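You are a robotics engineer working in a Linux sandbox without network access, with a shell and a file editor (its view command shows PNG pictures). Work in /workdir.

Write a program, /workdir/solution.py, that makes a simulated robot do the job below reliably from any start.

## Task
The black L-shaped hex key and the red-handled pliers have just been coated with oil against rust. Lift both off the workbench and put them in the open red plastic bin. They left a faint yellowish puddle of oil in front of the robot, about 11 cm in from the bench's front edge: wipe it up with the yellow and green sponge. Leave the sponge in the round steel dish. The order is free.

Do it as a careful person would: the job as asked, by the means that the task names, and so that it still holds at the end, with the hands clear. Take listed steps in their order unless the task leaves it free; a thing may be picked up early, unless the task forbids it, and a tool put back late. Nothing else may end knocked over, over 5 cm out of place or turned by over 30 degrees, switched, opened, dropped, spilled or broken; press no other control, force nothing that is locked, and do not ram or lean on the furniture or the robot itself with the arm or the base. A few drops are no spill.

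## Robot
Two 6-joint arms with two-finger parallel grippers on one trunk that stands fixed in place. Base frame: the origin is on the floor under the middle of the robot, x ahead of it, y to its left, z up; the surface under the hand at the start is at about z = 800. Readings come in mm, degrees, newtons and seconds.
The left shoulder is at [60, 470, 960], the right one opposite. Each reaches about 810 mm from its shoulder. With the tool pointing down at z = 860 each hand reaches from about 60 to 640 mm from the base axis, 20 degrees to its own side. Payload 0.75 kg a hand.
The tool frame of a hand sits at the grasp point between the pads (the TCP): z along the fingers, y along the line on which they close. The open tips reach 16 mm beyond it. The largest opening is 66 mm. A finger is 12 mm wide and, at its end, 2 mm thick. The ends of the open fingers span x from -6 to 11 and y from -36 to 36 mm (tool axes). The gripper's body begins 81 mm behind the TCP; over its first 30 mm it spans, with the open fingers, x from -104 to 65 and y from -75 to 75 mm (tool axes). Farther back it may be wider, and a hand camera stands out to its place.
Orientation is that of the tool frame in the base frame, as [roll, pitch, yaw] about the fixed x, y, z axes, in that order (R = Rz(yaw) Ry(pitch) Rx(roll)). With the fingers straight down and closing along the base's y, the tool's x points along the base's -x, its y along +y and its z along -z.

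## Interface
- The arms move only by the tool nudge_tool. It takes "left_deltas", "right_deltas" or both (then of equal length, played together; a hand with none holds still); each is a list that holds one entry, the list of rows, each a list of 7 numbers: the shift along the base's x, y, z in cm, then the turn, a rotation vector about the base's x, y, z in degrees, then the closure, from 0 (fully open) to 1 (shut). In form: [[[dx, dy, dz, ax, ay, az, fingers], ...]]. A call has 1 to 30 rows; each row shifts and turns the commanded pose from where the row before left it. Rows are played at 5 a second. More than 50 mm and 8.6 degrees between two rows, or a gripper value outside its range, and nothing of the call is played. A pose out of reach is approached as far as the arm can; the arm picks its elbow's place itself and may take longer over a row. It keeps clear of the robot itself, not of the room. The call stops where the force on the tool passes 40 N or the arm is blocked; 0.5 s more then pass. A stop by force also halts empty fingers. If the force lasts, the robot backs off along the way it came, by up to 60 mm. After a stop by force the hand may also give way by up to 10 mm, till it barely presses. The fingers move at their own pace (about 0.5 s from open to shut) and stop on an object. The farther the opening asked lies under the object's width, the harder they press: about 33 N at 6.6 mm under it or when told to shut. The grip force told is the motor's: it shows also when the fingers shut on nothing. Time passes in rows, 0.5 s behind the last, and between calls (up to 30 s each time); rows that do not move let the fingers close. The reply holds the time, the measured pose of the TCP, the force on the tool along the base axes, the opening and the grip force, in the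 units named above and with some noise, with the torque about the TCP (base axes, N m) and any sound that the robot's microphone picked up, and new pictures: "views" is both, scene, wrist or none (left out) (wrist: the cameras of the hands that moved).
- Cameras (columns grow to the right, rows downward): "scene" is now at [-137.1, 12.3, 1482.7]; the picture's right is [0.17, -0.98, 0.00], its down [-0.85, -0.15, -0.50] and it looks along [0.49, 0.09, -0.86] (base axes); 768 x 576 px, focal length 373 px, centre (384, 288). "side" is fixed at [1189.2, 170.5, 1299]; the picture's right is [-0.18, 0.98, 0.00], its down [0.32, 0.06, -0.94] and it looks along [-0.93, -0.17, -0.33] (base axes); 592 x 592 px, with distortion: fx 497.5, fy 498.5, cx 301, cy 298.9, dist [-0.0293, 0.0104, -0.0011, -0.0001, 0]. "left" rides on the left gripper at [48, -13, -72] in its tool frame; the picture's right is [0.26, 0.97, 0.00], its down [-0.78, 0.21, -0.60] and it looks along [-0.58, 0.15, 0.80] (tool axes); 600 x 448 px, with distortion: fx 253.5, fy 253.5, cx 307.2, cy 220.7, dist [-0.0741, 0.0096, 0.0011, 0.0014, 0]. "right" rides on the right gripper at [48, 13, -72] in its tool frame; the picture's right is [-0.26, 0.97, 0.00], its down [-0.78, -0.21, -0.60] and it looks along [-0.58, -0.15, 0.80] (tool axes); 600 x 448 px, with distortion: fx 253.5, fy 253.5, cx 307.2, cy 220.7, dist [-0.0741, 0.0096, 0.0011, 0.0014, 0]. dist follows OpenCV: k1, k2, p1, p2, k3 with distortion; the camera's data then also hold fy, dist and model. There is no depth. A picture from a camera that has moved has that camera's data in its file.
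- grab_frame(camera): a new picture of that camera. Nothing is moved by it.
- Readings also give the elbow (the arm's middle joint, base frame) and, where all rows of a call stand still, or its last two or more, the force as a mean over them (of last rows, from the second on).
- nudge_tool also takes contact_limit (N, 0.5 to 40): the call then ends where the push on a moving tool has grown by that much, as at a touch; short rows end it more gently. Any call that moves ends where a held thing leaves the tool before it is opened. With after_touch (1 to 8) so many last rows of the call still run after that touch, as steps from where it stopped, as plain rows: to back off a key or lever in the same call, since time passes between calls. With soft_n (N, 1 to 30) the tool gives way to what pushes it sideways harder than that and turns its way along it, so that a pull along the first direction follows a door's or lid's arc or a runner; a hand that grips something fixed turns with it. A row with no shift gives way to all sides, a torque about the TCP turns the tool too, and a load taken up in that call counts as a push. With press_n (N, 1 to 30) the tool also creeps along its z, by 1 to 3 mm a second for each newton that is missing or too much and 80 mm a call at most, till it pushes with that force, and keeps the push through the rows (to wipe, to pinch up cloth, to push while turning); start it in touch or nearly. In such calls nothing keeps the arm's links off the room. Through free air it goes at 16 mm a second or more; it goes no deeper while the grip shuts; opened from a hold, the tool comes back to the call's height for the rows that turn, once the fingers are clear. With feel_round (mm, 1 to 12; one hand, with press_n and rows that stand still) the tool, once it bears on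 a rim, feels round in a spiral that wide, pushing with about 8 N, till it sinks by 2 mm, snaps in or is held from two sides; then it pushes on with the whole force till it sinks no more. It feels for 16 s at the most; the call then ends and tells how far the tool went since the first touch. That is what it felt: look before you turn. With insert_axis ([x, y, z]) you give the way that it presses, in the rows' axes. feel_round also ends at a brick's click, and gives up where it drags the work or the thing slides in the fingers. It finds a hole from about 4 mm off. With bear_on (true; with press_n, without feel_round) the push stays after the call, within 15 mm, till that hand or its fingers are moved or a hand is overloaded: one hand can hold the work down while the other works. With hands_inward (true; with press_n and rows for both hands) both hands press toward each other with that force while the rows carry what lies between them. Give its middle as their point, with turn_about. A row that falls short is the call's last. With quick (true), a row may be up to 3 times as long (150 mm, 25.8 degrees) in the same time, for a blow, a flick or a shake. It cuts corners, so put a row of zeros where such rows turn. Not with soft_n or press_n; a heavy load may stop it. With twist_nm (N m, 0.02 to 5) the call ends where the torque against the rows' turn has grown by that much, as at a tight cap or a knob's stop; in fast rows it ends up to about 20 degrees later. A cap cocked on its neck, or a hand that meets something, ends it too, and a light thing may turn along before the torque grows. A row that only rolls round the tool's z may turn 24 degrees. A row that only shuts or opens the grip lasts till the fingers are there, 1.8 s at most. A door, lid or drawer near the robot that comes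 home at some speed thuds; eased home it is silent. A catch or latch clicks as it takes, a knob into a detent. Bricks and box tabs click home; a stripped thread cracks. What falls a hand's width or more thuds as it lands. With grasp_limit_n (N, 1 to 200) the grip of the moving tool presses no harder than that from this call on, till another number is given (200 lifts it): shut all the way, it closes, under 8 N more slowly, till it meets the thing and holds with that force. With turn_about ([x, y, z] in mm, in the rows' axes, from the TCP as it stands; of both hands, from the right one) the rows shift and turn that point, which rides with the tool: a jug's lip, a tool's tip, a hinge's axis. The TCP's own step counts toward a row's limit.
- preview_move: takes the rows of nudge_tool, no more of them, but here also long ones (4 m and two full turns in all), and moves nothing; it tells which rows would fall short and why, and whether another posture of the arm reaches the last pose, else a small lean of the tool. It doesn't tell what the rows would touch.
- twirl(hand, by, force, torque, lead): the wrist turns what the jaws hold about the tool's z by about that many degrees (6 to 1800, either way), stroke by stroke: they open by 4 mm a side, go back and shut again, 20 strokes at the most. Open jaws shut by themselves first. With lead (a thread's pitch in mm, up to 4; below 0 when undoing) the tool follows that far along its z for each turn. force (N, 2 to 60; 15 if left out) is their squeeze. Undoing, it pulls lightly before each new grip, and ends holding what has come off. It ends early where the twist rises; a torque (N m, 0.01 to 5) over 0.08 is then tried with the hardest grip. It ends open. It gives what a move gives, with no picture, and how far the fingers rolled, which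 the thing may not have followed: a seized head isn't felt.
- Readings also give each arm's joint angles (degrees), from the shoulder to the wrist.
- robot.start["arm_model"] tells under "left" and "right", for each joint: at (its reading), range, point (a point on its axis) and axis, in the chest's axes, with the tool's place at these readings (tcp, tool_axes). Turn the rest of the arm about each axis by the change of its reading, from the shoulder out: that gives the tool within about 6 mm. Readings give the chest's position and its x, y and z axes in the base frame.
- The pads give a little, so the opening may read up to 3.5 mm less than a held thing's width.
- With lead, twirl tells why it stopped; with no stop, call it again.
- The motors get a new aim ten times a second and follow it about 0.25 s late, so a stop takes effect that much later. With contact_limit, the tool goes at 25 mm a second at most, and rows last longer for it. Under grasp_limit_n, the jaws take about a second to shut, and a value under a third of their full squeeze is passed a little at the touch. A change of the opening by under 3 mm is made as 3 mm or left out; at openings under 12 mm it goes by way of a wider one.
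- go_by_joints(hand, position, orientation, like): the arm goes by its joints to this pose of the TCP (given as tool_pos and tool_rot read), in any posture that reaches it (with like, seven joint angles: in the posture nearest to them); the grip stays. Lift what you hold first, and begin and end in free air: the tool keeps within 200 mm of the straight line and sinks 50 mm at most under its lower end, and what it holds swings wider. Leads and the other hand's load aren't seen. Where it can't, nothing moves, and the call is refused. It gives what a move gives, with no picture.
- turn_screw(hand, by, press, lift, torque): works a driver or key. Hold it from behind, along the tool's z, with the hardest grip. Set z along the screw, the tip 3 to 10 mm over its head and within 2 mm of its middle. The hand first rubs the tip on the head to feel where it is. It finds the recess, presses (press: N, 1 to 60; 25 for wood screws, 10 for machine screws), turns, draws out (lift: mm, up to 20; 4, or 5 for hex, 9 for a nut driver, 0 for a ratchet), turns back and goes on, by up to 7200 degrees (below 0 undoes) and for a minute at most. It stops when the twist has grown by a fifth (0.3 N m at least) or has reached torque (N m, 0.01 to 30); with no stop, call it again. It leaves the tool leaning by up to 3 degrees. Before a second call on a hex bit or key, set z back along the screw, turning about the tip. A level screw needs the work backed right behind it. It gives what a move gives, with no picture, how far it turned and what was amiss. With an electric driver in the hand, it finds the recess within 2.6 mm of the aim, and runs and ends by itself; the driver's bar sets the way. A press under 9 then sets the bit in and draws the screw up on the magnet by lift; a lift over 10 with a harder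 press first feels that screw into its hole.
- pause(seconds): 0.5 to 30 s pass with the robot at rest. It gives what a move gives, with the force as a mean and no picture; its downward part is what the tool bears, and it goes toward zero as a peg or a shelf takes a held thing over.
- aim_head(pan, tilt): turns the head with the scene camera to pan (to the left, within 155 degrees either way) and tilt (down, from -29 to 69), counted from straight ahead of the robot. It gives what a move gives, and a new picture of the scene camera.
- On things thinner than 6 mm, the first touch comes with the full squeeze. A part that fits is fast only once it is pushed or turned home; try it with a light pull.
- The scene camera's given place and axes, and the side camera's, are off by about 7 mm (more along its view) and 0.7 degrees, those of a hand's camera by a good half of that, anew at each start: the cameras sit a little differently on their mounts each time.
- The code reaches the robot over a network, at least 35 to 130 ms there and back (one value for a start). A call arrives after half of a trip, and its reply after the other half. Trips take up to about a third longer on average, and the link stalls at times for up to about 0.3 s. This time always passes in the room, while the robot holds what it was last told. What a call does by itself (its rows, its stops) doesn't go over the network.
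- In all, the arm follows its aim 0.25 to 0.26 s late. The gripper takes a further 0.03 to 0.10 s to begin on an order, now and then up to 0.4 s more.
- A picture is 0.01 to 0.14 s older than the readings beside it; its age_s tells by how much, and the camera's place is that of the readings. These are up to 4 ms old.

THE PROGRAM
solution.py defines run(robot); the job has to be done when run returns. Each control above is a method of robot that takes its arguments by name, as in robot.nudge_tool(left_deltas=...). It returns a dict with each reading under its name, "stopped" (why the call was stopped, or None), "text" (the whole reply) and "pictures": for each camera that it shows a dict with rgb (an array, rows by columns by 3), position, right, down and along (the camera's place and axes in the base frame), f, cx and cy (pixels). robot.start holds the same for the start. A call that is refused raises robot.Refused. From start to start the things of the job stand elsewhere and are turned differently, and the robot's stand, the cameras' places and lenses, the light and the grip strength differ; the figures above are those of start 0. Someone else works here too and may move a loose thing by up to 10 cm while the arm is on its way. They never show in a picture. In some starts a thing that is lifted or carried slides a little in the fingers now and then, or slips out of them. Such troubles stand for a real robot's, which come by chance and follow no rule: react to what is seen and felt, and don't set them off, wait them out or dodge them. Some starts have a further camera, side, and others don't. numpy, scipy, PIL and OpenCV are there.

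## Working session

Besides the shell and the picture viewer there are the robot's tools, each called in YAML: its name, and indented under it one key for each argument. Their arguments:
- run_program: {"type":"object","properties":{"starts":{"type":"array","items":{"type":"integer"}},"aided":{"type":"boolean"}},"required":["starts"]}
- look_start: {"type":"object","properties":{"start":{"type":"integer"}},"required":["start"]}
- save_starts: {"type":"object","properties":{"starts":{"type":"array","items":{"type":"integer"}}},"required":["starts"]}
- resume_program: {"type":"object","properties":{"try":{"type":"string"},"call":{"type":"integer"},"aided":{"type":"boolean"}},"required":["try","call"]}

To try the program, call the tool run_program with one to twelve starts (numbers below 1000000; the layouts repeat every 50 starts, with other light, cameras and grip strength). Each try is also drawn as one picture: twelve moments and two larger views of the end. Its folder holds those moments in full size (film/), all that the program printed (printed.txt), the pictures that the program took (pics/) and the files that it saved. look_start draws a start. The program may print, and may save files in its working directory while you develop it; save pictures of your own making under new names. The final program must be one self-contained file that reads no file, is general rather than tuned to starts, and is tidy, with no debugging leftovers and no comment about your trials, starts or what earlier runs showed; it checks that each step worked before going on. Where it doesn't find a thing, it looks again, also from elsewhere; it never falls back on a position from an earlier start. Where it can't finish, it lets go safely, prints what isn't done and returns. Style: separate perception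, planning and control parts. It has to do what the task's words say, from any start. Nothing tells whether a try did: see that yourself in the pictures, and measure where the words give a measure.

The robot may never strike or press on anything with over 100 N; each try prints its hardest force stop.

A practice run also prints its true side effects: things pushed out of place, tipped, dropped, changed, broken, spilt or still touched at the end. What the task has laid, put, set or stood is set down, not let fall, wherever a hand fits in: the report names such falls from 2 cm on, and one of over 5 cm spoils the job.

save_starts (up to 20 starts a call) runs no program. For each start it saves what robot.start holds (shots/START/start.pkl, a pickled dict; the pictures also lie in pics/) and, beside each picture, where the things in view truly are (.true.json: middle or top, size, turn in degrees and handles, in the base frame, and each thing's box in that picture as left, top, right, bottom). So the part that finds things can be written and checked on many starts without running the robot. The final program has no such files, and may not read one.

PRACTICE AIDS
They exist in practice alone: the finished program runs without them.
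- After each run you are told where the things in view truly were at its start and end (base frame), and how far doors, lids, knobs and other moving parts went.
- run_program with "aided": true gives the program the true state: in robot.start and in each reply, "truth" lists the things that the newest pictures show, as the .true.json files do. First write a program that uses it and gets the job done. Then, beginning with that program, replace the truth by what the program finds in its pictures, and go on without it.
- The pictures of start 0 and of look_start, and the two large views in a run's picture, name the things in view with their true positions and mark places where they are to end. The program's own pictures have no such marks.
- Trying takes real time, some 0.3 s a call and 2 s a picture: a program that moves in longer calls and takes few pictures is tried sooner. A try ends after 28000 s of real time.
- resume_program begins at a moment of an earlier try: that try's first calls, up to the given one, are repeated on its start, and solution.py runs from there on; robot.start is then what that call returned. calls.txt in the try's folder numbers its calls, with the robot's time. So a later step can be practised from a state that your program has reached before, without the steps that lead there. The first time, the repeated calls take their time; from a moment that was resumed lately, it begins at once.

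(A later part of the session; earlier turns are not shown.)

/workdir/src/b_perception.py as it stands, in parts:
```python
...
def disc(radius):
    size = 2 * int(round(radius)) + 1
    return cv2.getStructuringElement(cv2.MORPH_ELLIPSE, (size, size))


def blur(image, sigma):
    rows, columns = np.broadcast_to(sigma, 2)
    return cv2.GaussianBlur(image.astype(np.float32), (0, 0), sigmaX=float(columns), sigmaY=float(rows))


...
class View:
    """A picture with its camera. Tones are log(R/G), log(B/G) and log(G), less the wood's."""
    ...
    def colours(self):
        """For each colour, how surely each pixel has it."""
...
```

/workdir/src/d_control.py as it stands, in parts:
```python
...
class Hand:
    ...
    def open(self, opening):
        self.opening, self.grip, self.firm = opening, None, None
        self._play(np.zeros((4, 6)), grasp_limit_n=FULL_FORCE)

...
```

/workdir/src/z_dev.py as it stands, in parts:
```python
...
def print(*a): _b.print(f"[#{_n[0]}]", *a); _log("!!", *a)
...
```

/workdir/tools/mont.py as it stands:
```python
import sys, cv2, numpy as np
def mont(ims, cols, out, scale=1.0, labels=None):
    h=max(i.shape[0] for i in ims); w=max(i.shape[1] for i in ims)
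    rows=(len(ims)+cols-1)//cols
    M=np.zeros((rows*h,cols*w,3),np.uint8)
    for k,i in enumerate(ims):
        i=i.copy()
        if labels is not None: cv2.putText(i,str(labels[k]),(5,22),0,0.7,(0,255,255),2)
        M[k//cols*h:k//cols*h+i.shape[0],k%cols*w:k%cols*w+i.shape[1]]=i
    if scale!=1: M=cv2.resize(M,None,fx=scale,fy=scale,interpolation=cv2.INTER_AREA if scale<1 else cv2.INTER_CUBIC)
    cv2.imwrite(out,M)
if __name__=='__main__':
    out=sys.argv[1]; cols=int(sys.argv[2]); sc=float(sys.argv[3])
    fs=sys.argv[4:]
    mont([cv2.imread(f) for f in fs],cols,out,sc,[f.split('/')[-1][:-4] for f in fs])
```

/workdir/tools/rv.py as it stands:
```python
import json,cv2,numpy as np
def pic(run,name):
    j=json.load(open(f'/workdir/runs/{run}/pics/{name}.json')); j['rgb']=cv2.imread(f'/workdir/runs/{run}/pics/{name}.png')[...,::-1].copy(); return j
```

```bash
cd /workdir && cat src/e_job.py && cat src/z_dev.py
```

```text
# ======================================================================================
# The job
# ======================================================================================

class Worker:
    """Keeps track of the bench, and takes, carries and sets down things with the two hands."""

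    def __init__(self, robot):
        self.link = Link(robot)
        self.hands = {arm: Hand(self.link, arm) for arm in (LEFT, RIGHT)}
        self.things = {}        # what is known to stand on the bench
        self.in_bin = set()
        self.ruled_out = []     # what the head camera took for a thing and a close look didn't
        self.reference = None
        self.edge, self.clutter = PLATFORM_EDGE, np.zeros(GROUND.shape, np.float32)

    # ---- looking ---------------------------------------------------------------------

    def holder(self, kind):
        return next((hand for hand in self.hands.values() if hand.grip and hand.grip.kind == kind), None)

    def terrain(self, without=None):
        return Terrain(self.edge, self.clutter, [thing for kind, thing in self.things.items() if kind != without])

    def head_view(self):
        view = View(self.link.head_picture())
        for hand in self.hands.values():
            view.hide(hand.solids(), 8)
        return view

    def resting(self, view, thing):
        """The sponge lies higher in the dish than on the bench, which shifts it in a picture."""
        if thing.kind != SPONGE or DISH not in self.things:
            return thing
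        floor = DISH_FLOOR * (self.things[DISH].distance(thing.xy) < -25)
        return thing if floor == thing.floor else refine(view, replace(thing, floor=floor))

    def survey(self):
        """Looks over the bench with the head camera; True if anything has moved."""
        view, before = self.head_view(), dict(self.things)
        for kind in (BIN, SPONGE, DISH, PLIERS, KEY):
            if kind in self.in_bin or self.holder(kind):
                continue
            known = self.things.pop(kind, None)
            thing = follow_up(view, kind, known)
            if thing and (thing is known or not any(
                    other.kind == kind and thing.shift_from(other) < 25 for other in self.ruled_out)):
                self.things[kind] = self.resting(view, thing)
                view.hide(self.things[kind].solids() if kind in (BIN, SPONGE) else [], 1)
        if DISH not in self.things and SPONGE in self.things and sponge_in_dish(before):
            x, y = before[DISH].xy + self.things[SPONGE].xy - before[SPONGE].xy    # the sponge masks its shine
            self.things[DISH] = replace(before[DISH], x=x, y=y)
        return self.things != before

    def map_bench(self):
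        """Takes the head picture that all later ones are compared with."""
        self.park_all()
        for pan, tilt in ((0, 50), (20, 55), (-20, 55), (0, 45)):
            self.link.call("aim_head", pan=pan, tilt=tilt)
            self.things.clear()
            self.survey()
            if BIN in self.things:
                break
        reference = self.head_view()
        for thing in self.things.values():
            reference.hide(thing.solids(), 3)
        self.edge = front_edge(reference)
        self.clutter, self.reference = map_clutter(reference, self.edge), reference

    def look(self, hand, into_bin=False):
        view = hand.look(self.reference)
        if BIN in self.things and not into_bin:
            view.hide(self.things[BIN].solids(), 4)
        return view

    def look_closely(self, hand, kind, tolerance):
        """Takes the thing's place from the hand's camera."""
        view = self.look(hand)
        known = self.things.pop(kind)
        thing = track(view, known, known.xy, 120)
        if not thing:
            self.ruled_out.append(known)
            raise Setback(f"the {kind.name} isn't where it seemed to be")
        self.things[kind] = thing = self.resting(view, thing)
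        if thing.shift_from(known) > tolerance:
            raise Setback(f"the {kind.name} lies elsewhere")
        return thing

    def look_into_bin(self, hand, kind):
        if shows_in_bin(self.look(hand, into_bin=True), kind, self.things[BIN]):
            self.in_bin.add(kind)

    def hand_over(self, spot):
        """Brings a hand's camera over the spot."""
        arm, pose = plan_viewpoint(spot)
        hand = self.hands[arm]
        if not hand.grip:
            hand.opening = MAX_OPENING
        self.travel(hand, pose, pose[2])
        return hand

    def step_back(self):
        self.park_all()
        self.survey()

    def search(self, kind):
        """Looks for a thing with the head, then with the hands' cameras from place to place."""
        self.step_back()
        for spot in search_spots(self.things.get(BIN)):
            if kind in self.things or kind in self.in_bin or kind is BIN:
                break
            hand = self.hand_over(spot)
            if kind in (KEY, PLIERS) and BIN in self.things and self.things[BIN].distance(spot) < 0:
                self.look_into_bin(hand, kind)
                continue
            view = self.look(hand)
            if thing := find(view, kind, spot, 180):
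                self.things[kind] = self.resting(view, thing)
        if kind not in self.things and kind not in self.in_bin:
            self.ruled_out.clear()
            raise Impasse(f"the {kind.name} can't be found")

    def locate(self, kind):
        if kind not in self.things:
            self.search(kind)
        return self.things.get(kind)

    def inspect_oil(self):
        self.step_back()
        return oil_film([self.head_view() for _ in range(2)], self.things.values())

    def inspect_oil_closely(self, spot):
        film = oil_film([self.look(self.hand_over(spot))], self.things.values())
        return film * (np.linalg.norm(OIL.points - spot, axis=-1) < 130)

    # ---- moving ----------------------------------------------------------------------

    def park(self, hand):
        """Out of the other arm's way and out of the head camera's."""
        spot = hand.arm.parking
        if np.linalg.norm(hand.pose[:3] - spot[:3]) > 50:
            route = plan_route(hand.arm, hand.pose, spot, hand.points, self.terrain(), BENCH + 170)
            hand.lift(route[0][2])
            hand.move([at_level(pose, z) for pose, z in zip(route, np.linspace(route[0][2], spot[2], len(route)))][1:], 40)

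    def park_all(self):
        for hand in self.hands.values():
            self.park(hand)

    def travel(self, hand, goal, least):
        """Goes to over the goal, no lower than the level least."""
        self.park(self.hands[hand.arm.other])
        route = plan_route(hand.arm, hand.pose, goal, hand.points, self.terrain(), least)
        hand.lift(route[0][2])
        hand.move(route[1:], 25 if hand.grip else 35)

    def hover(self, hand, goal, height):
        """Goes to over the goal and makes sure that nothing has moved meanwhile."""
        self.travel(hand, goal, goal[2] + height)
        if self.survey():
            raise Setback("something on the bench has moved")

    def take(self, plan):
        hand, grip, kind = self.hands[plan.arm], plan.grip, plan.grip.kind
        hand.opening = MAX_OPENING
        self.hover(hand, plan.pose, 100)
        thing = self.look_closely(hand, kind, 14)
        top = BENCH + thing.floor + kind.height
        hand.opening = grip.opening
        for height in (45, 16):
            hand.descend(grip.pose(thing), top + height, 8)
            thing = self.look_closely(hand, kind, 10)
        goal = grip.pose(thing)
        if kind == SPONGE:
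            self.straddle(hand, grip, goal, top)
        else:
            hand.descend(goal, top + 5, 6, 1.5)
            hand.descend(goal, goal[2] - 3, 8)
        if not hand.take_hold(grip):
            self.let_go(hand, grip)
            raise Setback(f"the fingers missed the {kind.name}")
        del self.things[kind]
        hand.lift(goal[2] + 20)

    def straddle(self, hand, grip, goal, top):
        """The sponge all but fills the open fingers, so they go in a little way and centre it first."""
        goal = goal + np.r_[orientation(goal)[:, 1] * hand.arm.sign * SPONGE_BIAS, 0, 0, 0]
        hand.descend(goal, top + 5, 6, 1.2)
        hand.descend(goal, top - 7, 8)
        hand.open(grip.opening - 8)
        hand.open(grip.opening)
        centred = hand.pose
        for level in span(centred[2], goal[2], 9)[1:]:
            hand.sink(centred, level)

    def let_go(self, hand, grip):
        """Opens the hand. A tilted sponge may stay wedged in it; a hard squeeze then turns it on its edge."""
        spot = hand.pose
        hand.open(grip.hold.release)
        for _ in range(3 * (grip.kind == SPONGE)):
            before = sponge_area(self.look(hand))
            hand.lift(spot[2] + 25)
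            if sponge_area(self.look(hand)) < 0.88 * before:
                break
            hand.shut(FULL_FORCE)
            hand.sink(spot, spot[2] + 8)
            hand.open(MAX_OPENING)

    def lower_load(self, hand, goal):
        """Brings the load to just over the goal."""
        self.hover(hand, goal, 45)
        self.look(hand)
        hand.descend(goal, goal[2] + 28, 8, 3)
        if self.survey():
            raise Setback("something on the bench has moved")

    def set_down(self, plan):
        """Lowers the load as far as it goes and lets go; returns where it should lie."""
        hand = self.hands[plan.arm]
        self.lower_load(hand, plan.pose)
        beyond = 0 if plan.grip.kind == SPONGE else 12
        hand.descend(plan.pose, plan.pose[2] - beyond, beyond + 14)
        thing = plan.grip.thing_at(hand.pose)
        self.let_go(hand, plan.grip)
        return thing

    def put_aside(self, hand):
        """Sets the load down on a free place nearby, to be taken anew."""
        kind = hand.grip.kind
        plan = plan_rest(hand.arm, hand.grip, self.terrain(), hand.pose[:2])
        self.things[kind] = self.set_down(need(plan, f"there is no place for the {kind.name}"))

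    def wipe(self, plan):
        hand, first = self.hands[plan.arm], plan.pose[0, 0]
        self.lower_load(hand, first)
        hand.descend(first, first[2] - 2, 14)
        stops = 0
        for start, end in [*plan.pose, *plan.pose[::-1], *plan.pose]:
            while not hand.rub([start, end, start]):
                stops += 1
                if stops > 3:
                    raise Setback(f"the wiping was stopped: {hand.stopped}")

    def withdraw(self):
        """Sets down whatever is still held and takes both hands clear."""
        for hand in self.hands.values():
            for _ in range(3):
                with suppress(Setback):
                    if hand.grip:
                        self.put_aside(hand)
                    self.park(hand)


def need(plan, complaint):
    if not plan:
        raise Impasse(complaint)
    return plan


def sponge_in_dish(things):
    return SPONGE in things and DISH in things and np.linalg.norm(things[SPONGE].xy - things[DISH].xy) < 28


class Job:
    def __init__(self, robot):
        self.worker = Worker(robot)
        self.drippers = []      # the tools where they first lay
        self.puddle, self.strength = None, 0.0
        self.oil = None         # points that are still to be wiped
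        self.wiped = False

    def persist(self, done, step, *arguments):
        """Repeats a step, each time from what is known by then, till it is done or hopeless."""
        patience = 16
        while not done() and patience > 0:
            patience -= 1
            try:
                step(*arguments)
            except Setback as setback:
                print(f"Looking again: {setback}.")
                if isinstance(setback, Impasse):
                    patience -= 6
                    with suppress(Setback):
                        self.worker.step_back()
        return done()

    # ---- the tools -------------------------------------------------------------------

    def stow(self, kind):
        worker = self.worker
        box, hand = worker.locate(BIN), worker.holder(kind)
        if not hand:
            if worker.locate(kind):
                plan = plan_stowing(worker.things[kind], box, worker.terrain(kind))
                worker.take(need(plan, f"the {kind.name} can't be reached"))
            return
        plan = hand.firm and plan_delivery(hand.arm, hand.grip, box, worker.terrain(), hand.pose[:2])
        if not plan:
            worker.put_aside(hand)
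        elif box.distance(plan.pose) > 0:
            worker.things[kind] = worker.set_down(plan)
        else:
            worker.set_down(plan)
            hand.lift(BENCH + 160)
            worker.look_into_bin(hand, kind)

    # ---- the oil and the sponge ------------------------------------------------------

    def find_oil(self):
        """Looks for the puddle with the head, then from close by."""
        puddle, strength = find_puddle(self.worker.inspect_oil(), self.drippers)
        for spot in [thing.xy for thing in self.drippers] + [OIL_MIDDLE]:
            if strength < FAINTEST_OIL:
                closer = find_puddle(self.worker.inspect_oil_closely(spot), self.drippers)
                puddle, strength = closer if closer[1] > 2 * FAINTEST_OIL else (puddle, strength)
        self.puddle, self.strength, self.oil = puddle, strength, OIL.points[widened(puddle, 8)]

    def check_oil(self):
        rest = oil_left(self.worker.inspect_oil(), self.puddle, self.strength)
        self.wiped = self.strength > FAINTEST_OIL and not rest.any()
        self.oil = OIL.points[widened(rest, 15)] if rest.any() else None

    def use_sponge(self):
        worker = self.worker
        dish, hand = worker.locate(DISH), worker.holder(SPONGE)
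        if not hand:
            plan = plan_sponging(worker.locate(SPONGE), self.oil, dish, worker.terrain(SPONGE))
            worker.take(need(plan, "the sponge can't be taken and used"))
        elif not hand.firm:
            worker.put_aside(hand)
        elif self.oil is not None:
            worker.wipe(need(plan_wipe(hand.arm, hand.grip, self.oil, worker.terrain()), "the oil can't be reached"))
            self.oil = None
        else:
            plan = need(plan_dish(hand.arm, hand.grip, dish, worker.terrain()), "the dish can't be reached")
            worker.things[SPONGE] = replace(worker.set_down(plan), floor=DISH_FLOOR)
            hand.lift(BENCH + 130)
            worker.look_closely(hand, SPONGE, np.inf)

    def sponge_done(self):
        return self.oil is None and sponge_in_dish(self.worker.things)

    def clean(self):
        """Wipes the puddle and puts the sponge in the dish, and again while any oil shows."""
        self.persist(lambda: self.puddle is not None, self.find_oil)
        for _ in range(4):
            if self.sponge_done() or not self.persist(self.sponge_done, self.use_sponge):
                break
            with suppress(Setback):
                self.check_oil()
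        self.oil = None
        self.persist(self.sponge_done, self.use_sponge)

    def carry_out(self):
        worker = self.worker
        if self.persist(lambda: worker.reference is not None, worker.map_bench):
            self.drippers = [worker.things[kind] for kind in (PLIERS, KEY) if kind in worker.things]
            for kind in (KEY, PLIERS, KEY):
                if not self.persist(lambda: kind in worker.in_bin, self.stow, kind):
                    worker.withdraw()
            self.clean()

    def undone(self):
        left = [f"the {kind.name} in the bin" for kind in (KEY, PLIERS) if kind not in self.worker.in_bin]
        left += ["the oil wiped up"] * (not self.wiped)
        return left + ["the sponge in the dish"] * (not sponge_in_dish(self.worker.things))


def run(robot):
    job = Job(robot)
    for stage in (job.carry_out, job.worker.withdraw):
        try:
            stage()
        except (ArithmeticError, AttributeError, LookupError, TypeError, ValueError, cv2.error) as fault:
            print(f"Stopped by a fault: {fault!r}.")
    undone = job.undone()
    print("Not done: " + ", ".join(undone) + "." if undone else "Done.")


# ---------------------------------------------------------------- development only
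import time as _time, traceback as _tb, builtins as _b
np.set_printoptions(precision=1, suppress=True, linewidth=220)
_out = open("log.txt", "w")
def _log(*a): _b.print(*a, file=_out, flush=True)
def print(*a): _b.print(f"[#{_n[0]}]", *a); _log("!!", *a)
def _fp(p): return f"{np.asarray(p)[:3]} {np.asarray(p)[3:] / DEG}"
def _ft(t): return "None" if t is None else f"{t.kind.name}{[k is t.kind for k in SPONGE_POSTURES].index(True) if t.kind == SPONGE else ""}({t.x:.1f},{t.y:.1f},{t.yaw / DEG:.1f},{t.side}{" s%.0f" % (t.spread / DEG) if t.spread else ""} m{t.match:.2f} v{t.visible:.2f})"
def _fg(g): return f"{g.kind.name} at {g.hold.point} turn {g.turn / DEG:.0f} lean {g.lean / DEG:.0f} roll {g.roll / DEG:.0f} open {g.opening}"
def _wrap(owner, name, after):
    inner = getattr(owner, name) if not isinstance(owner, dict) else owner[name]
    def outer(*a, **k):
        t = _time.process_time()
        r = inner(*a, **k)
        after(r, _time.process_time() - t, *a, **k)
        return r
    owner.__setitem__(name, outer) if isinstance(owner, dict) else setattr(owner, name, outer)
def _before(owner, name, before):
    inner = getattr(owner, name)
    def outer(*a, **k):
        before(*a, **k)
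        return inner(*a, **k)
    setattr(owner, name, outer)
_n = [0]
def _call(r, dt, link, control, **k):
    _n[0] += 1
    h = "left" if "left_deltas" in k else "right"
    extra = {a: b for a, b in k.items() if "deltas" not in a}
    if control == "nudge_tool":
        rows = np.array(k[h + "_deltas"][0])
        _log(f"    #{_n[0]} t{r['t']:.0f} {h} {len(rows)} rows {rows[:, :3].sum(0) * 10} {extra or ''} -> w {r[h + '_width']} g {r[h + '_gripper_force']} F {r[h + '_ft_force']}", ("STOP " + r["stopped"][:110]) if r["stopped"] else "",
              "".join(" | " + l for l in r["text"].splitlines() if "sound" in l.lower() or "hear" in l.lower()))
    if "truth" in r and r.get("pictures"):
        _log("      truth", "; ".join(f"{t['name'][-6:]} {np.array(t['centre'])} y{t.get('yaw')} t{t.get('tilt')}" for t in r["truth"] if t["name"] in ("hex key", "pliers", "sponge", "parts bin", "steel parts dish")))
_wrap(Link, "call", _call)
_wrap(Link, "head_picture", lambda r, dt, link: _n.__setitem__(0, _n[0] + 1))
_wrap(Hand, "follow", lambda r, dt, h, poses, *a, **k: _log(f"      goal {_fp(h.arm.unwound(poses[-1]))} err {_fp(h.pose - h.arm.unwound(poses[-1]))}"))
_ok = [None]
_wrap(globals(), "register", lambda r, *a: _ok.__setitem__(0, r))
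_wrap(Hand, "look", lambda r, dt, h, ref: _log(f"  look {h.arm.name} ok={_ok[0]} shift {h.shift} twist {Rotation.from_matrix(h.twist).as_rotvec(degrees=True)} pose {_fp(h.pose)} offs {h.camera_offsets[-1:]}"))
_wrap(Worker, "survey", lambda r, dt, j: _log(f"  survey #{_n[0]} moved={r}", " ".join(_ft(t) for t in j.things.values()) if r else ""))
_wrap(globals(), "track", lambda r, dt, v, t, *a: _log(f"  track {_ft(t)} -> {_ft(r)}"))
_wrap(globals(), "shows_in_bin", lambda r, dt, v, k, b: _log(f"  in bin {k.name} {r} {_ft(find_flat(v, PLIERS_ON_RED if k is PLIERS else k, b.xy, 90, BIN_FLOOR + 2))}"))
_wrap(globals(), "find_puddle", lambda r, dt, *a: _log(f"  puddle {OIL.points[r[0]].mean(0)} area {r[0].sum() * 4} strength {r[1]:.3f}"))
_wrap(globals(), "sponge_area", lambda r, dt, v: _log(f"  sponge area {r:.0f}"))
_wrap(globals(), "oil_left", lambda r, dt, film, p, s: _log(f"  oil left {r.sum() * 4} mm2; film max {film[p].max():.3f} mean {film[p].mean():.3f} of {s:.3f}"))
_k = [0]
def _film(r, dt, *a):
    _k[0] += 1
    im = cv2.cvtColor(np.clip(r / 0.08 * 255, 0, 255).astype(np.uint8), cv2.COLOR_GRAY2BGR)
    cv2.imwrite(f"oil{_k[0]}.png", im[::-1, ::-1])
_wrap(globals(), "oil_film", _film)
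_wrap(globals(), "map_clutter", lambda r, dt, v, e: (cv2.imwrite("ground.png", np.clip(r, 0, 255).astype(np.uint8)[::-1, ::-1]), _log(f"  edge {e}")))
def _held(v, dt, h, ref):
    if h.grip:
        im = v.rgb[..., ::-1].copy(); p = h.pose
        n = len(h.grip.load) // 2
        for x, y in v.project((h.grip.load[:n] + h.grip.load[n:]) / 2 @ orientation(p).T + p[:3]): cv2.circle(im, (int(x), int(y)), 2, (0, 255, 255), -1)
        cv2.imwrite(f"held{_n[0]:03d}.png", im)
_wrap(Hand, "look", _held)
_before(Hand, "open", lambda h, o: h.grip and _log(f"  RELEASE {h.grip.kind.name} z {h.pose[2]:.1f} load low {(h.grip.load @ orientation(h.pose).T)[:, 2].min() + h.pose[2]:.0f} high {(h.grip.load @ orientation(h.pose).T)[:, 2].max() + h.pose[2]:.0f}"))
_before(Worker, "take", lambda w, plan: _log(f"TAKE {plan.arm.name} {_fg(plan.grip)} cost {plan.cost:.1f} {_fp(plan.pose)}"))
_before(Worker, "set_down", lambda w, plan, *a: _log(f"PUT {plan.arm.name} {plan.grip.kind.name} cost {plan.cost:.1f} {_fp(plan.pose)}"))
_before(Worker, "wipe", lambda w, plan: _log(f"WIPE {plan.arm.name} cost {plan.cost:.1f} {_fp(plan.pose[0, 0])} {plan.pose[..., :2].round().tolist()}"))
_before(Worker, "search", lambda w, kind: _log(f"SEARCH {kind.name}"))
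_carry = Job.carry_out
def _carry_out(job):
    try:
        _carry(job)
    except Exception:
        print(_tb.format_exc()); raise
Job.carry_out = _carry_out
```

```bash
cd /workdir && cat src/z_entry.py && ls runs | tail -12 && ls runs/019_start12 runs/019_start12/pics | head -80 && cat tools/entries.py tools/dev.py
```

```text
def run(robot):
    link = Link(robot); h = Hand(link, RIGHT); ims = []
    h.shift = np.array([-10.5, 3.6, 4.3]); h.twist = turned(np.array([-0.6, -0.4, 6.5]) * DEG)
    goal = np.r_[332.3, -204.9, 809, np.array([4.9, 0.7, -8]) * DEG]
    def show(tag):
        r = robot.grab_frame(camera="right"); r2 = link.reply
        t = [t for t in r.get("truth", []) if t["name"] == "sponge"]
        _b.print(tag, _fp(h.pose), "w", r2["right_width"], "g", r2["right_gripper_force"], {k: v for k, v in t[0].items() if k in ("centre", "tilt", "yaw", "size")} if t else "")
        im = r["pictures"]["right"]["rgb"][..., ::-1].copy(); cv2.putText(im, tag, (5, 25), 0, 0.8, (0, 255, 255), 2); ims.append(im)
    show("start")
    h.descend(goal, 837, 6, 1.2); show("837")
    h.descend(goal, 825, 8); show("825")
    h.open(58); show("pinch")
    h.open(66); show("open")
    c = h.pose
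    h.sink(c, 816); show("816")
    h.sink(c, 809); show("809")
    h.open(56); show("56")
    h.shut(7); show("shut")
    cv2.imwrite("entry.png", np.vstack([np.hstack(ims[i:i + 3]) for i in (0, 3, 6)]))
014_start25
014_start3
015_start2
016_start2
017_start24
018_start10
018_start12
018_start2
018_start24
018_start25
018_start3
019_start12
runs/019_start12:
calls.txt
entry.png
film
film.png
log.txt
pics
printed.txt
solution.py

runs/019_start12/pics:
255_right.json
255_right.png
256_right.json
256_right.png
258_right.json
258_right.png
260_right.json
260_right.png
262_right.json
262_right.png
264_right.json
264_right.png
267_right.json
267_right.png
269_right.json
269_right.png
271_right.json
271_right.png
274_right.json
274_right.png
import sys,re
for run in sys.argv[1:]:
    L=open(f'runs/{run}/log.txt').read().splitlines()
    for i,l in enumerate(L):
        if "'grasp_limit_n': 7" in l and "'grasp_limit_n': 7" not in L[i-1]:
            j=max(k for k in range(i) if L[k].startswith('TAKE'))
            if 'open 54' in L[j]: continue
            print('==',run,L[j][24:],'W',re.search(r'w ([\d.]+) g ([\d.]+)',L[i+1]).groups())
            k=max(k for k in range(i) if 'look ' in L[k])
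            tr=[x.split('->')[1] for x in L[j:i] if 'track sponge' in x]
            print('   ',*tr)
            print('   ',L[k-1][:10],L[k][17:])
            for x in L[k+2:i]:
                if 'err' in x: print('       ',x.strip()[5:])
                else: print('   ',x.strip()[:5],x[x.index('->'):],end='' if 'grasp' not in x else '\n')
"""helpers for offline work on saved runs"""
import sys, json, glob, cv2, numpy as np
sys.path.insert(0,'/workdir/tools')
from mont import mont
_src="\n\n".join(open(f'/workdir/src/{p}.py').read() for p in ['a_models','b_perception','c_planning','d_control','e_job'])
exec(compile(_src,'sol','exec'),globals())
from rv import pic
np.set_printoptions(precision=2,suppress=True,linewidth=200)
def ft(t): return "None" if t is None else f"{t.kind.name}({t.x:.1f},{t.y:.1f},{t.yaw/DEG:.1f},{t.side}{' s%.0f'%(t.spread/DEG) if getattr(t,'spread',0) else ''} m{t.match:.2f} v{t.visible:.2f})"
def hand_view(run,name,ref):
    p=pic(run,name); v=View(p,ref.wood_tone)
    dark=(cv2.morphologyEx((v.rgb.max(2)<70).astype(np.uint8),cv2.MORPH_OPEN,disc(14)))
    v.clear[cv2.dilate(dark,disc(6))>0]=0
    ok=register(v,ref,12,4*DEG)
    return v,ok
def top(v,xy,half,height,step=0.5):
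    g=Grid(xy,half,step); return g,v.from_above(v.rgb,g,height)[...,::-1].copy()
def draw(im,g,pts,col=(0,255,255)):
    for i,j in g.index(pts): cv2.circle(im,(int(round(j)),int(round(i))),1,col,-1)
```

View /workdir/runs/019_start12/entry.png

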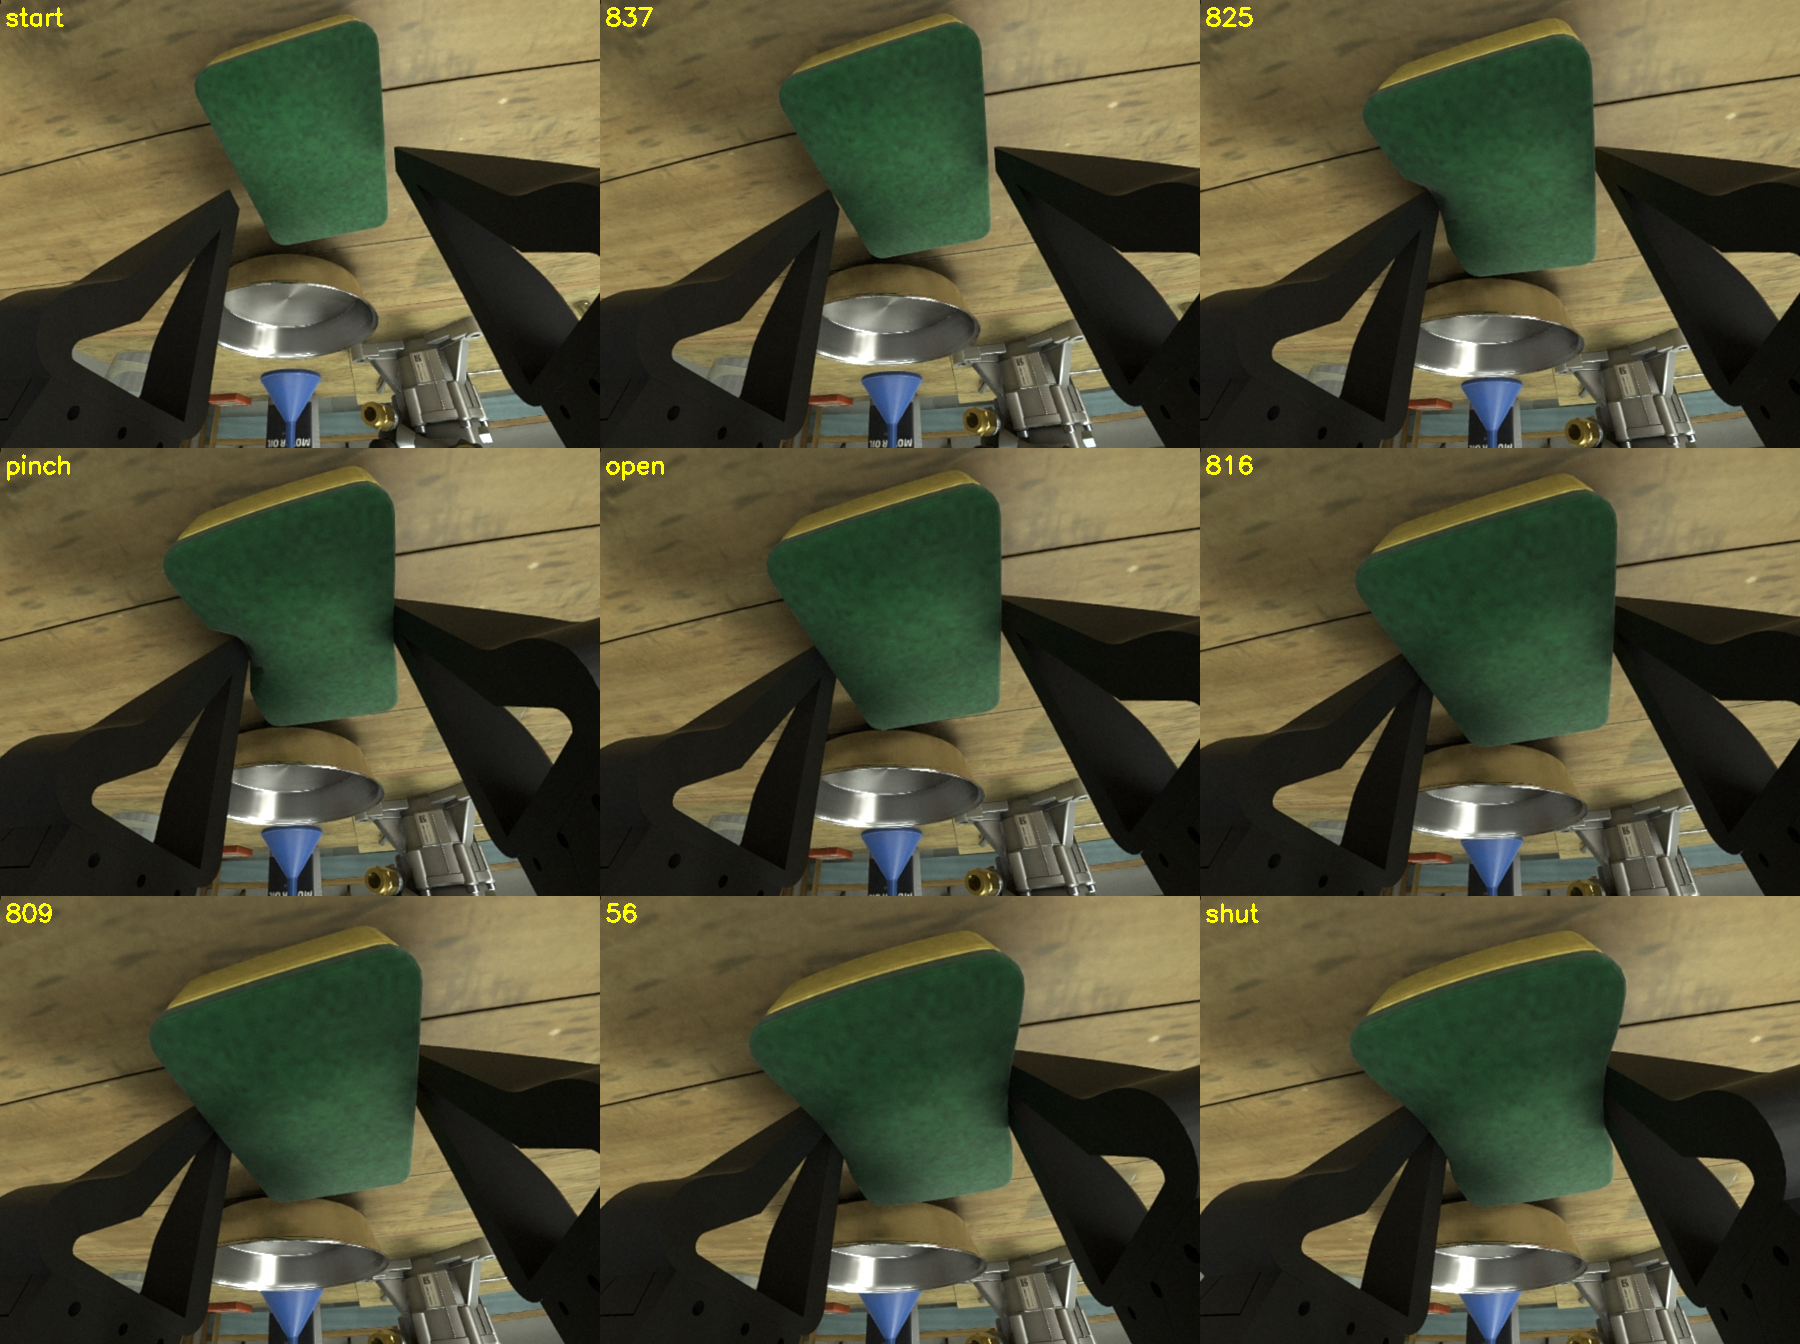

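```bash
cd /workdir && cat tools/rv.py tools/mont.py && cat > tools/t_dent.py <<'E'
exec(open('/workdir/tools/dev.py').read())
import os
run=sys.argv[1]
ref=View(pic('018_start12',sorted(os.path.basename(f)[:-4] for f in glob.glob('runs/018_start12/pics/*scene.png'))[2]))
def dent(view):
    mask=(view.colours["green"]+view.colours["yellow"]>0.5).astype(np.uint8)
    mask=cv2.morphologyEx(cv2.morphologyEx(mask,cv2.MORPH_CLOSE,disc(4)),cv2.MORPH_OPEN,disc(4))
    cs=cv2.findContours(mask,cv2.RETR_EXTERNAL,cv2.CHAIN_APPROX_NONE)[0]
    c=max(cs,key=cv2.contourArea); hull=cv2.convexHull(c)
    d=[cv2.pointPolygonTest(hull,p.astype(float),True) for p in c[:,0]]
    return max(d),c[np.argmax(d),0],mask,c
ims=[]
for f in sorted(glob.glob(f'runs/{run}/pics/*right.png')):
    v=View(pic(run,os.path.basename(f)[:-4]),ref.wood_tone)
    d,p,m,c=dent(v); print(f,d,p)
    im=v.rgb[...,::-1].copy(); cv2.drawContours(im,[c],-1,(0,0,255),1); ims.append(im)
cv2.imwrite('view/m.png',np.vstack([np.hstack(ims[i:i+3]) for i in (1,4,7)]))
E
python3 tools/t_dent.py 019_start12
```

```text
import json,cv2,numpy as np
def pic(run,name):
    j=json.load(open(f'/workdir/runs/{run}/pics/{name}.json')); j['rgb']=cv2.imread(f'/workdir/runs/{run}/pics/{name}.png')[...,::-1].copy(); return j
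import sys, cv2, numpy as np
def mont(ims, cols, out, scale=1.0, labels=None):
    h=max(i.shape[0] for i in ims); w=max(i.shape[1] for i in ims)
    rows=(len(ims)+cols-1)//cols
    M=np.zeros((rows*h,cols*w,3),np.uint8)
    for k,i in enumerate(ims):
        i=i.copy()
        if labels is not None: cv2.putText(i,str(labels[k]),(5,22),0,0.7,(0,255,255),2)
        M[k//cols*h:k//cols*h+i.shape[0],k%cols*w:k%cols*w+i.shape[1]]=i
    if scale!=1: M=cv2.resize(M,None,fx=scale,fy=scale,interpolation=cv2.INTER_AREA if scale<1 else cv2.INTER_CUBIC)
    cv2.imwrite(out,M)
if __name__=='__main__':
    out=sys.argv[1]; cols=int(sys.argv[2]); sc=float(sys.argv[3])
    fs=sys.argv[4:]
    mont([cv2.imread(f) for f in fs],cols,out,sc,[f.split('/')[-1][:-4] for f in fs])
runs/019_start12/pics/255_right.png 29.343620674489436 [271 235]
runs/019_start12/pics/256_right.png 29.15028901734104 [272 237]
runs/019_start12/pics/258_right.png 6.998316803992784 [309 252]
runs/019_start12/pics/260_right.png 69.25141176422392 [394 180]
runs/019_start12/pics/262_right.png 48.70405124513781 [412 198]
runs/019_start12/pics/264_right.png 66.87375280142331 [404 189]
runs/019_start12/pics/267_right.png 71.56793437545359 [420 199]
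runs/019_start12/pics/269_right.png 43.05022874314611 [411 241]
runs/019_start12/pics/271_right.png 80.52385324967686 [409 203]
runs/019_start12/pics/274_right.png 78.45295847653037 [406 201]
```

View /workdir/view/m.png

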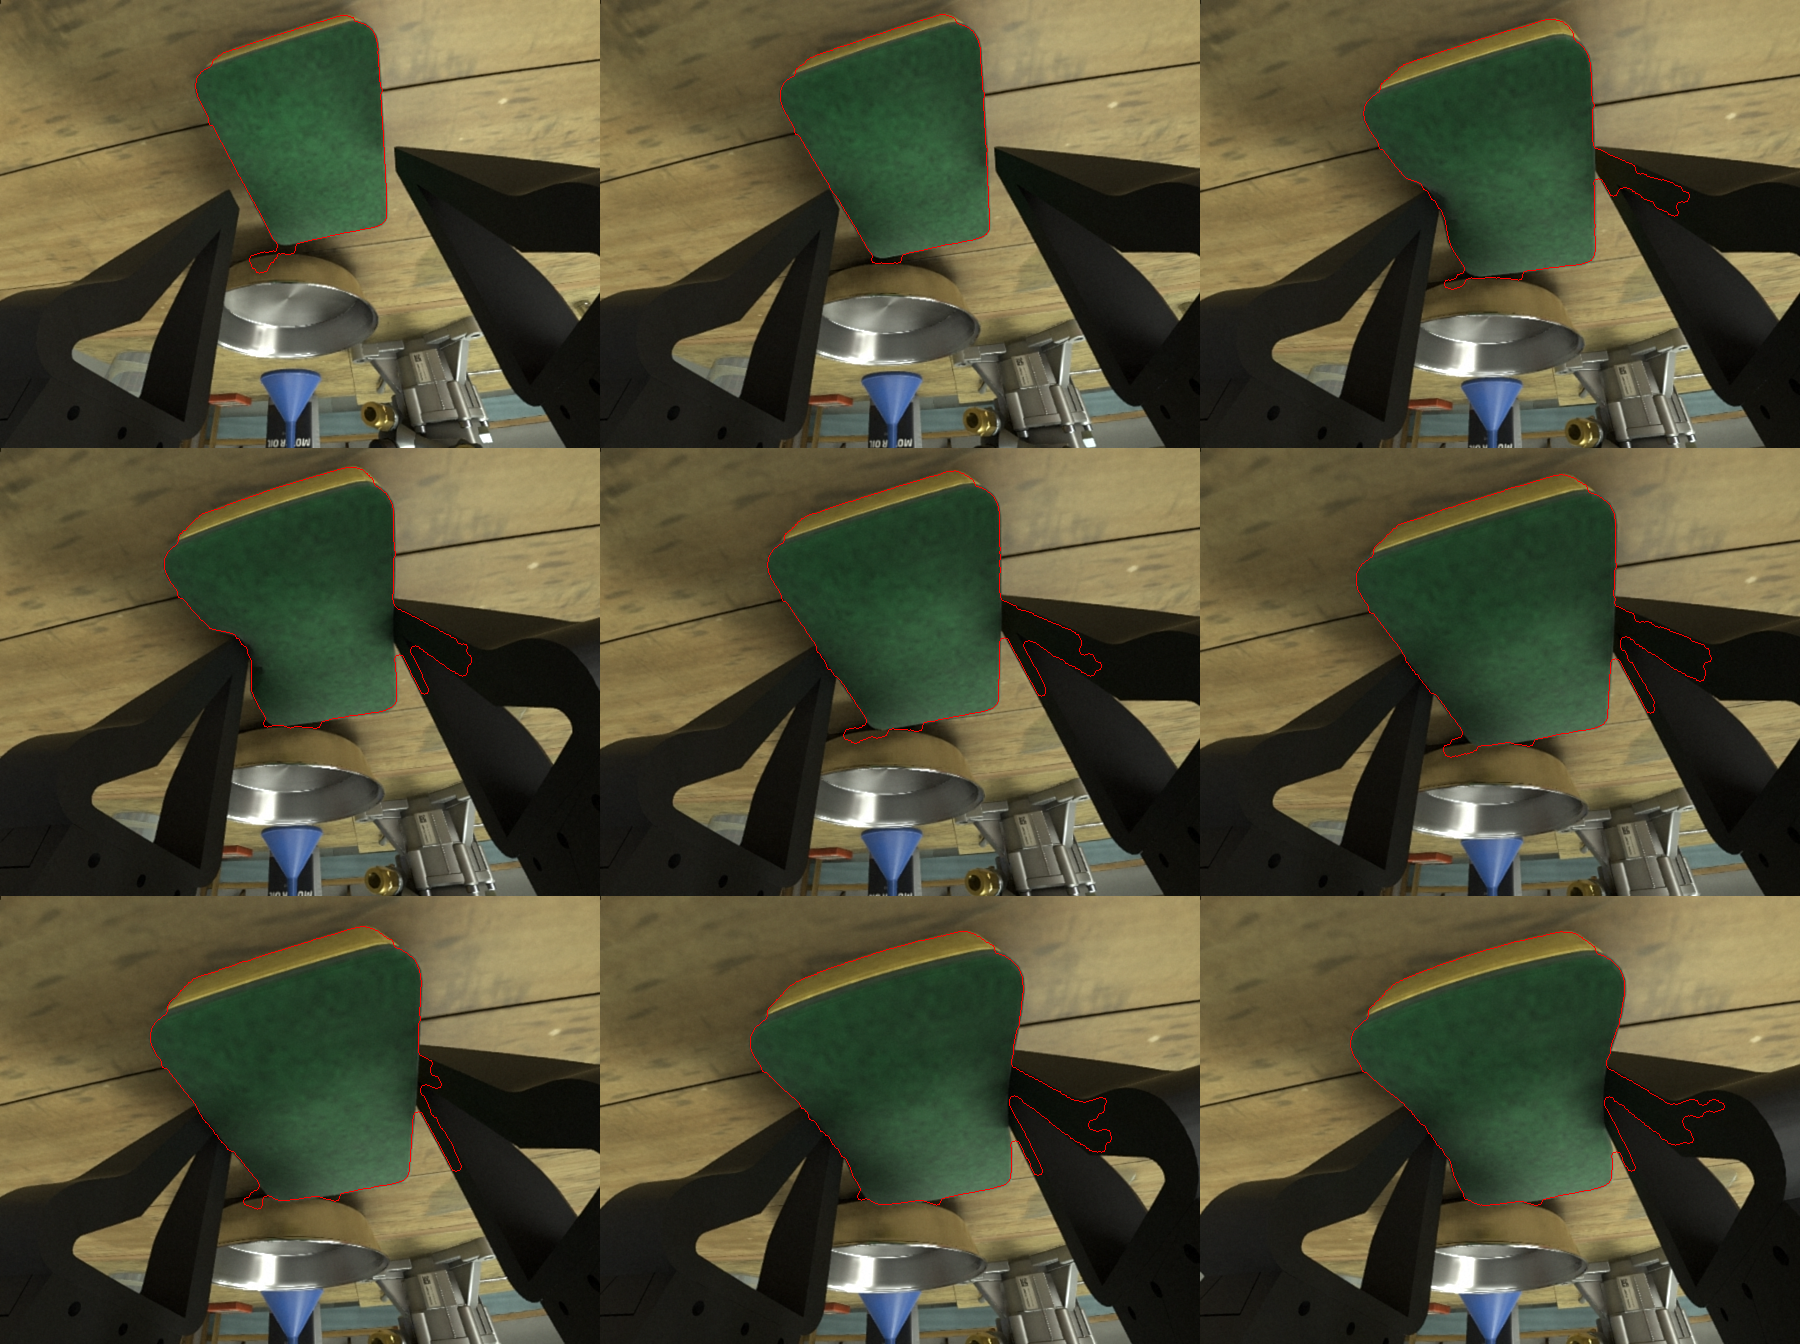

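```bash
cd /workdir && python3 - <<'E'
s=open('tools/t_dent.py').read()
s=s.replace('''mask=(view.colours["green"]+view.colours["yellow"]>0.5).astype(np.uint8)
    mask=cv2.morphologyEx(cv2.morphologyEx(mask,cv2.MORPH_CLOSE,disc(4)),cv2.MORPH_OPEN,disc(4))''','''mask=(blur(view.colours["green"],2)>0.5).astype(np.uint8)
    mask=cv2.morphologyEx(mask,cv2.MORPH_OPEN,disc(25))''')
open('tools/t_dent.py','w').write(s)
E
python3 tools/t_dent.py 019_start12
```

```text
runs/019_start12/pics/255_right.png 1.252995742764762 [259 211]
runs/019_start12/pics/256_right.png 1.2345705830051168 [344 232]
runs/019_start12/pics/258_right.png 1.5055907441827283 [240 202]
runs/019_start12/pics/260_right.png 16.311029444172505 [228 187]
runs/019_start12/pics/262_right.png 25.022035064506877 [247 200]
runs/019_start12/pics/264_right.png 2.866183898843169 [241 233]
runs/019_start12/pics/267_right.png 3.1209000584371673 [238 249]
runs/019_start12/pics/269_right.png 2.7626257422757394 [235 257]
runs/019_start12/pics/271_right.png 8.838754512752127 [229 241]
runs/019_start12/pics/274_right.png 13.891476956945805 [403 201]
```

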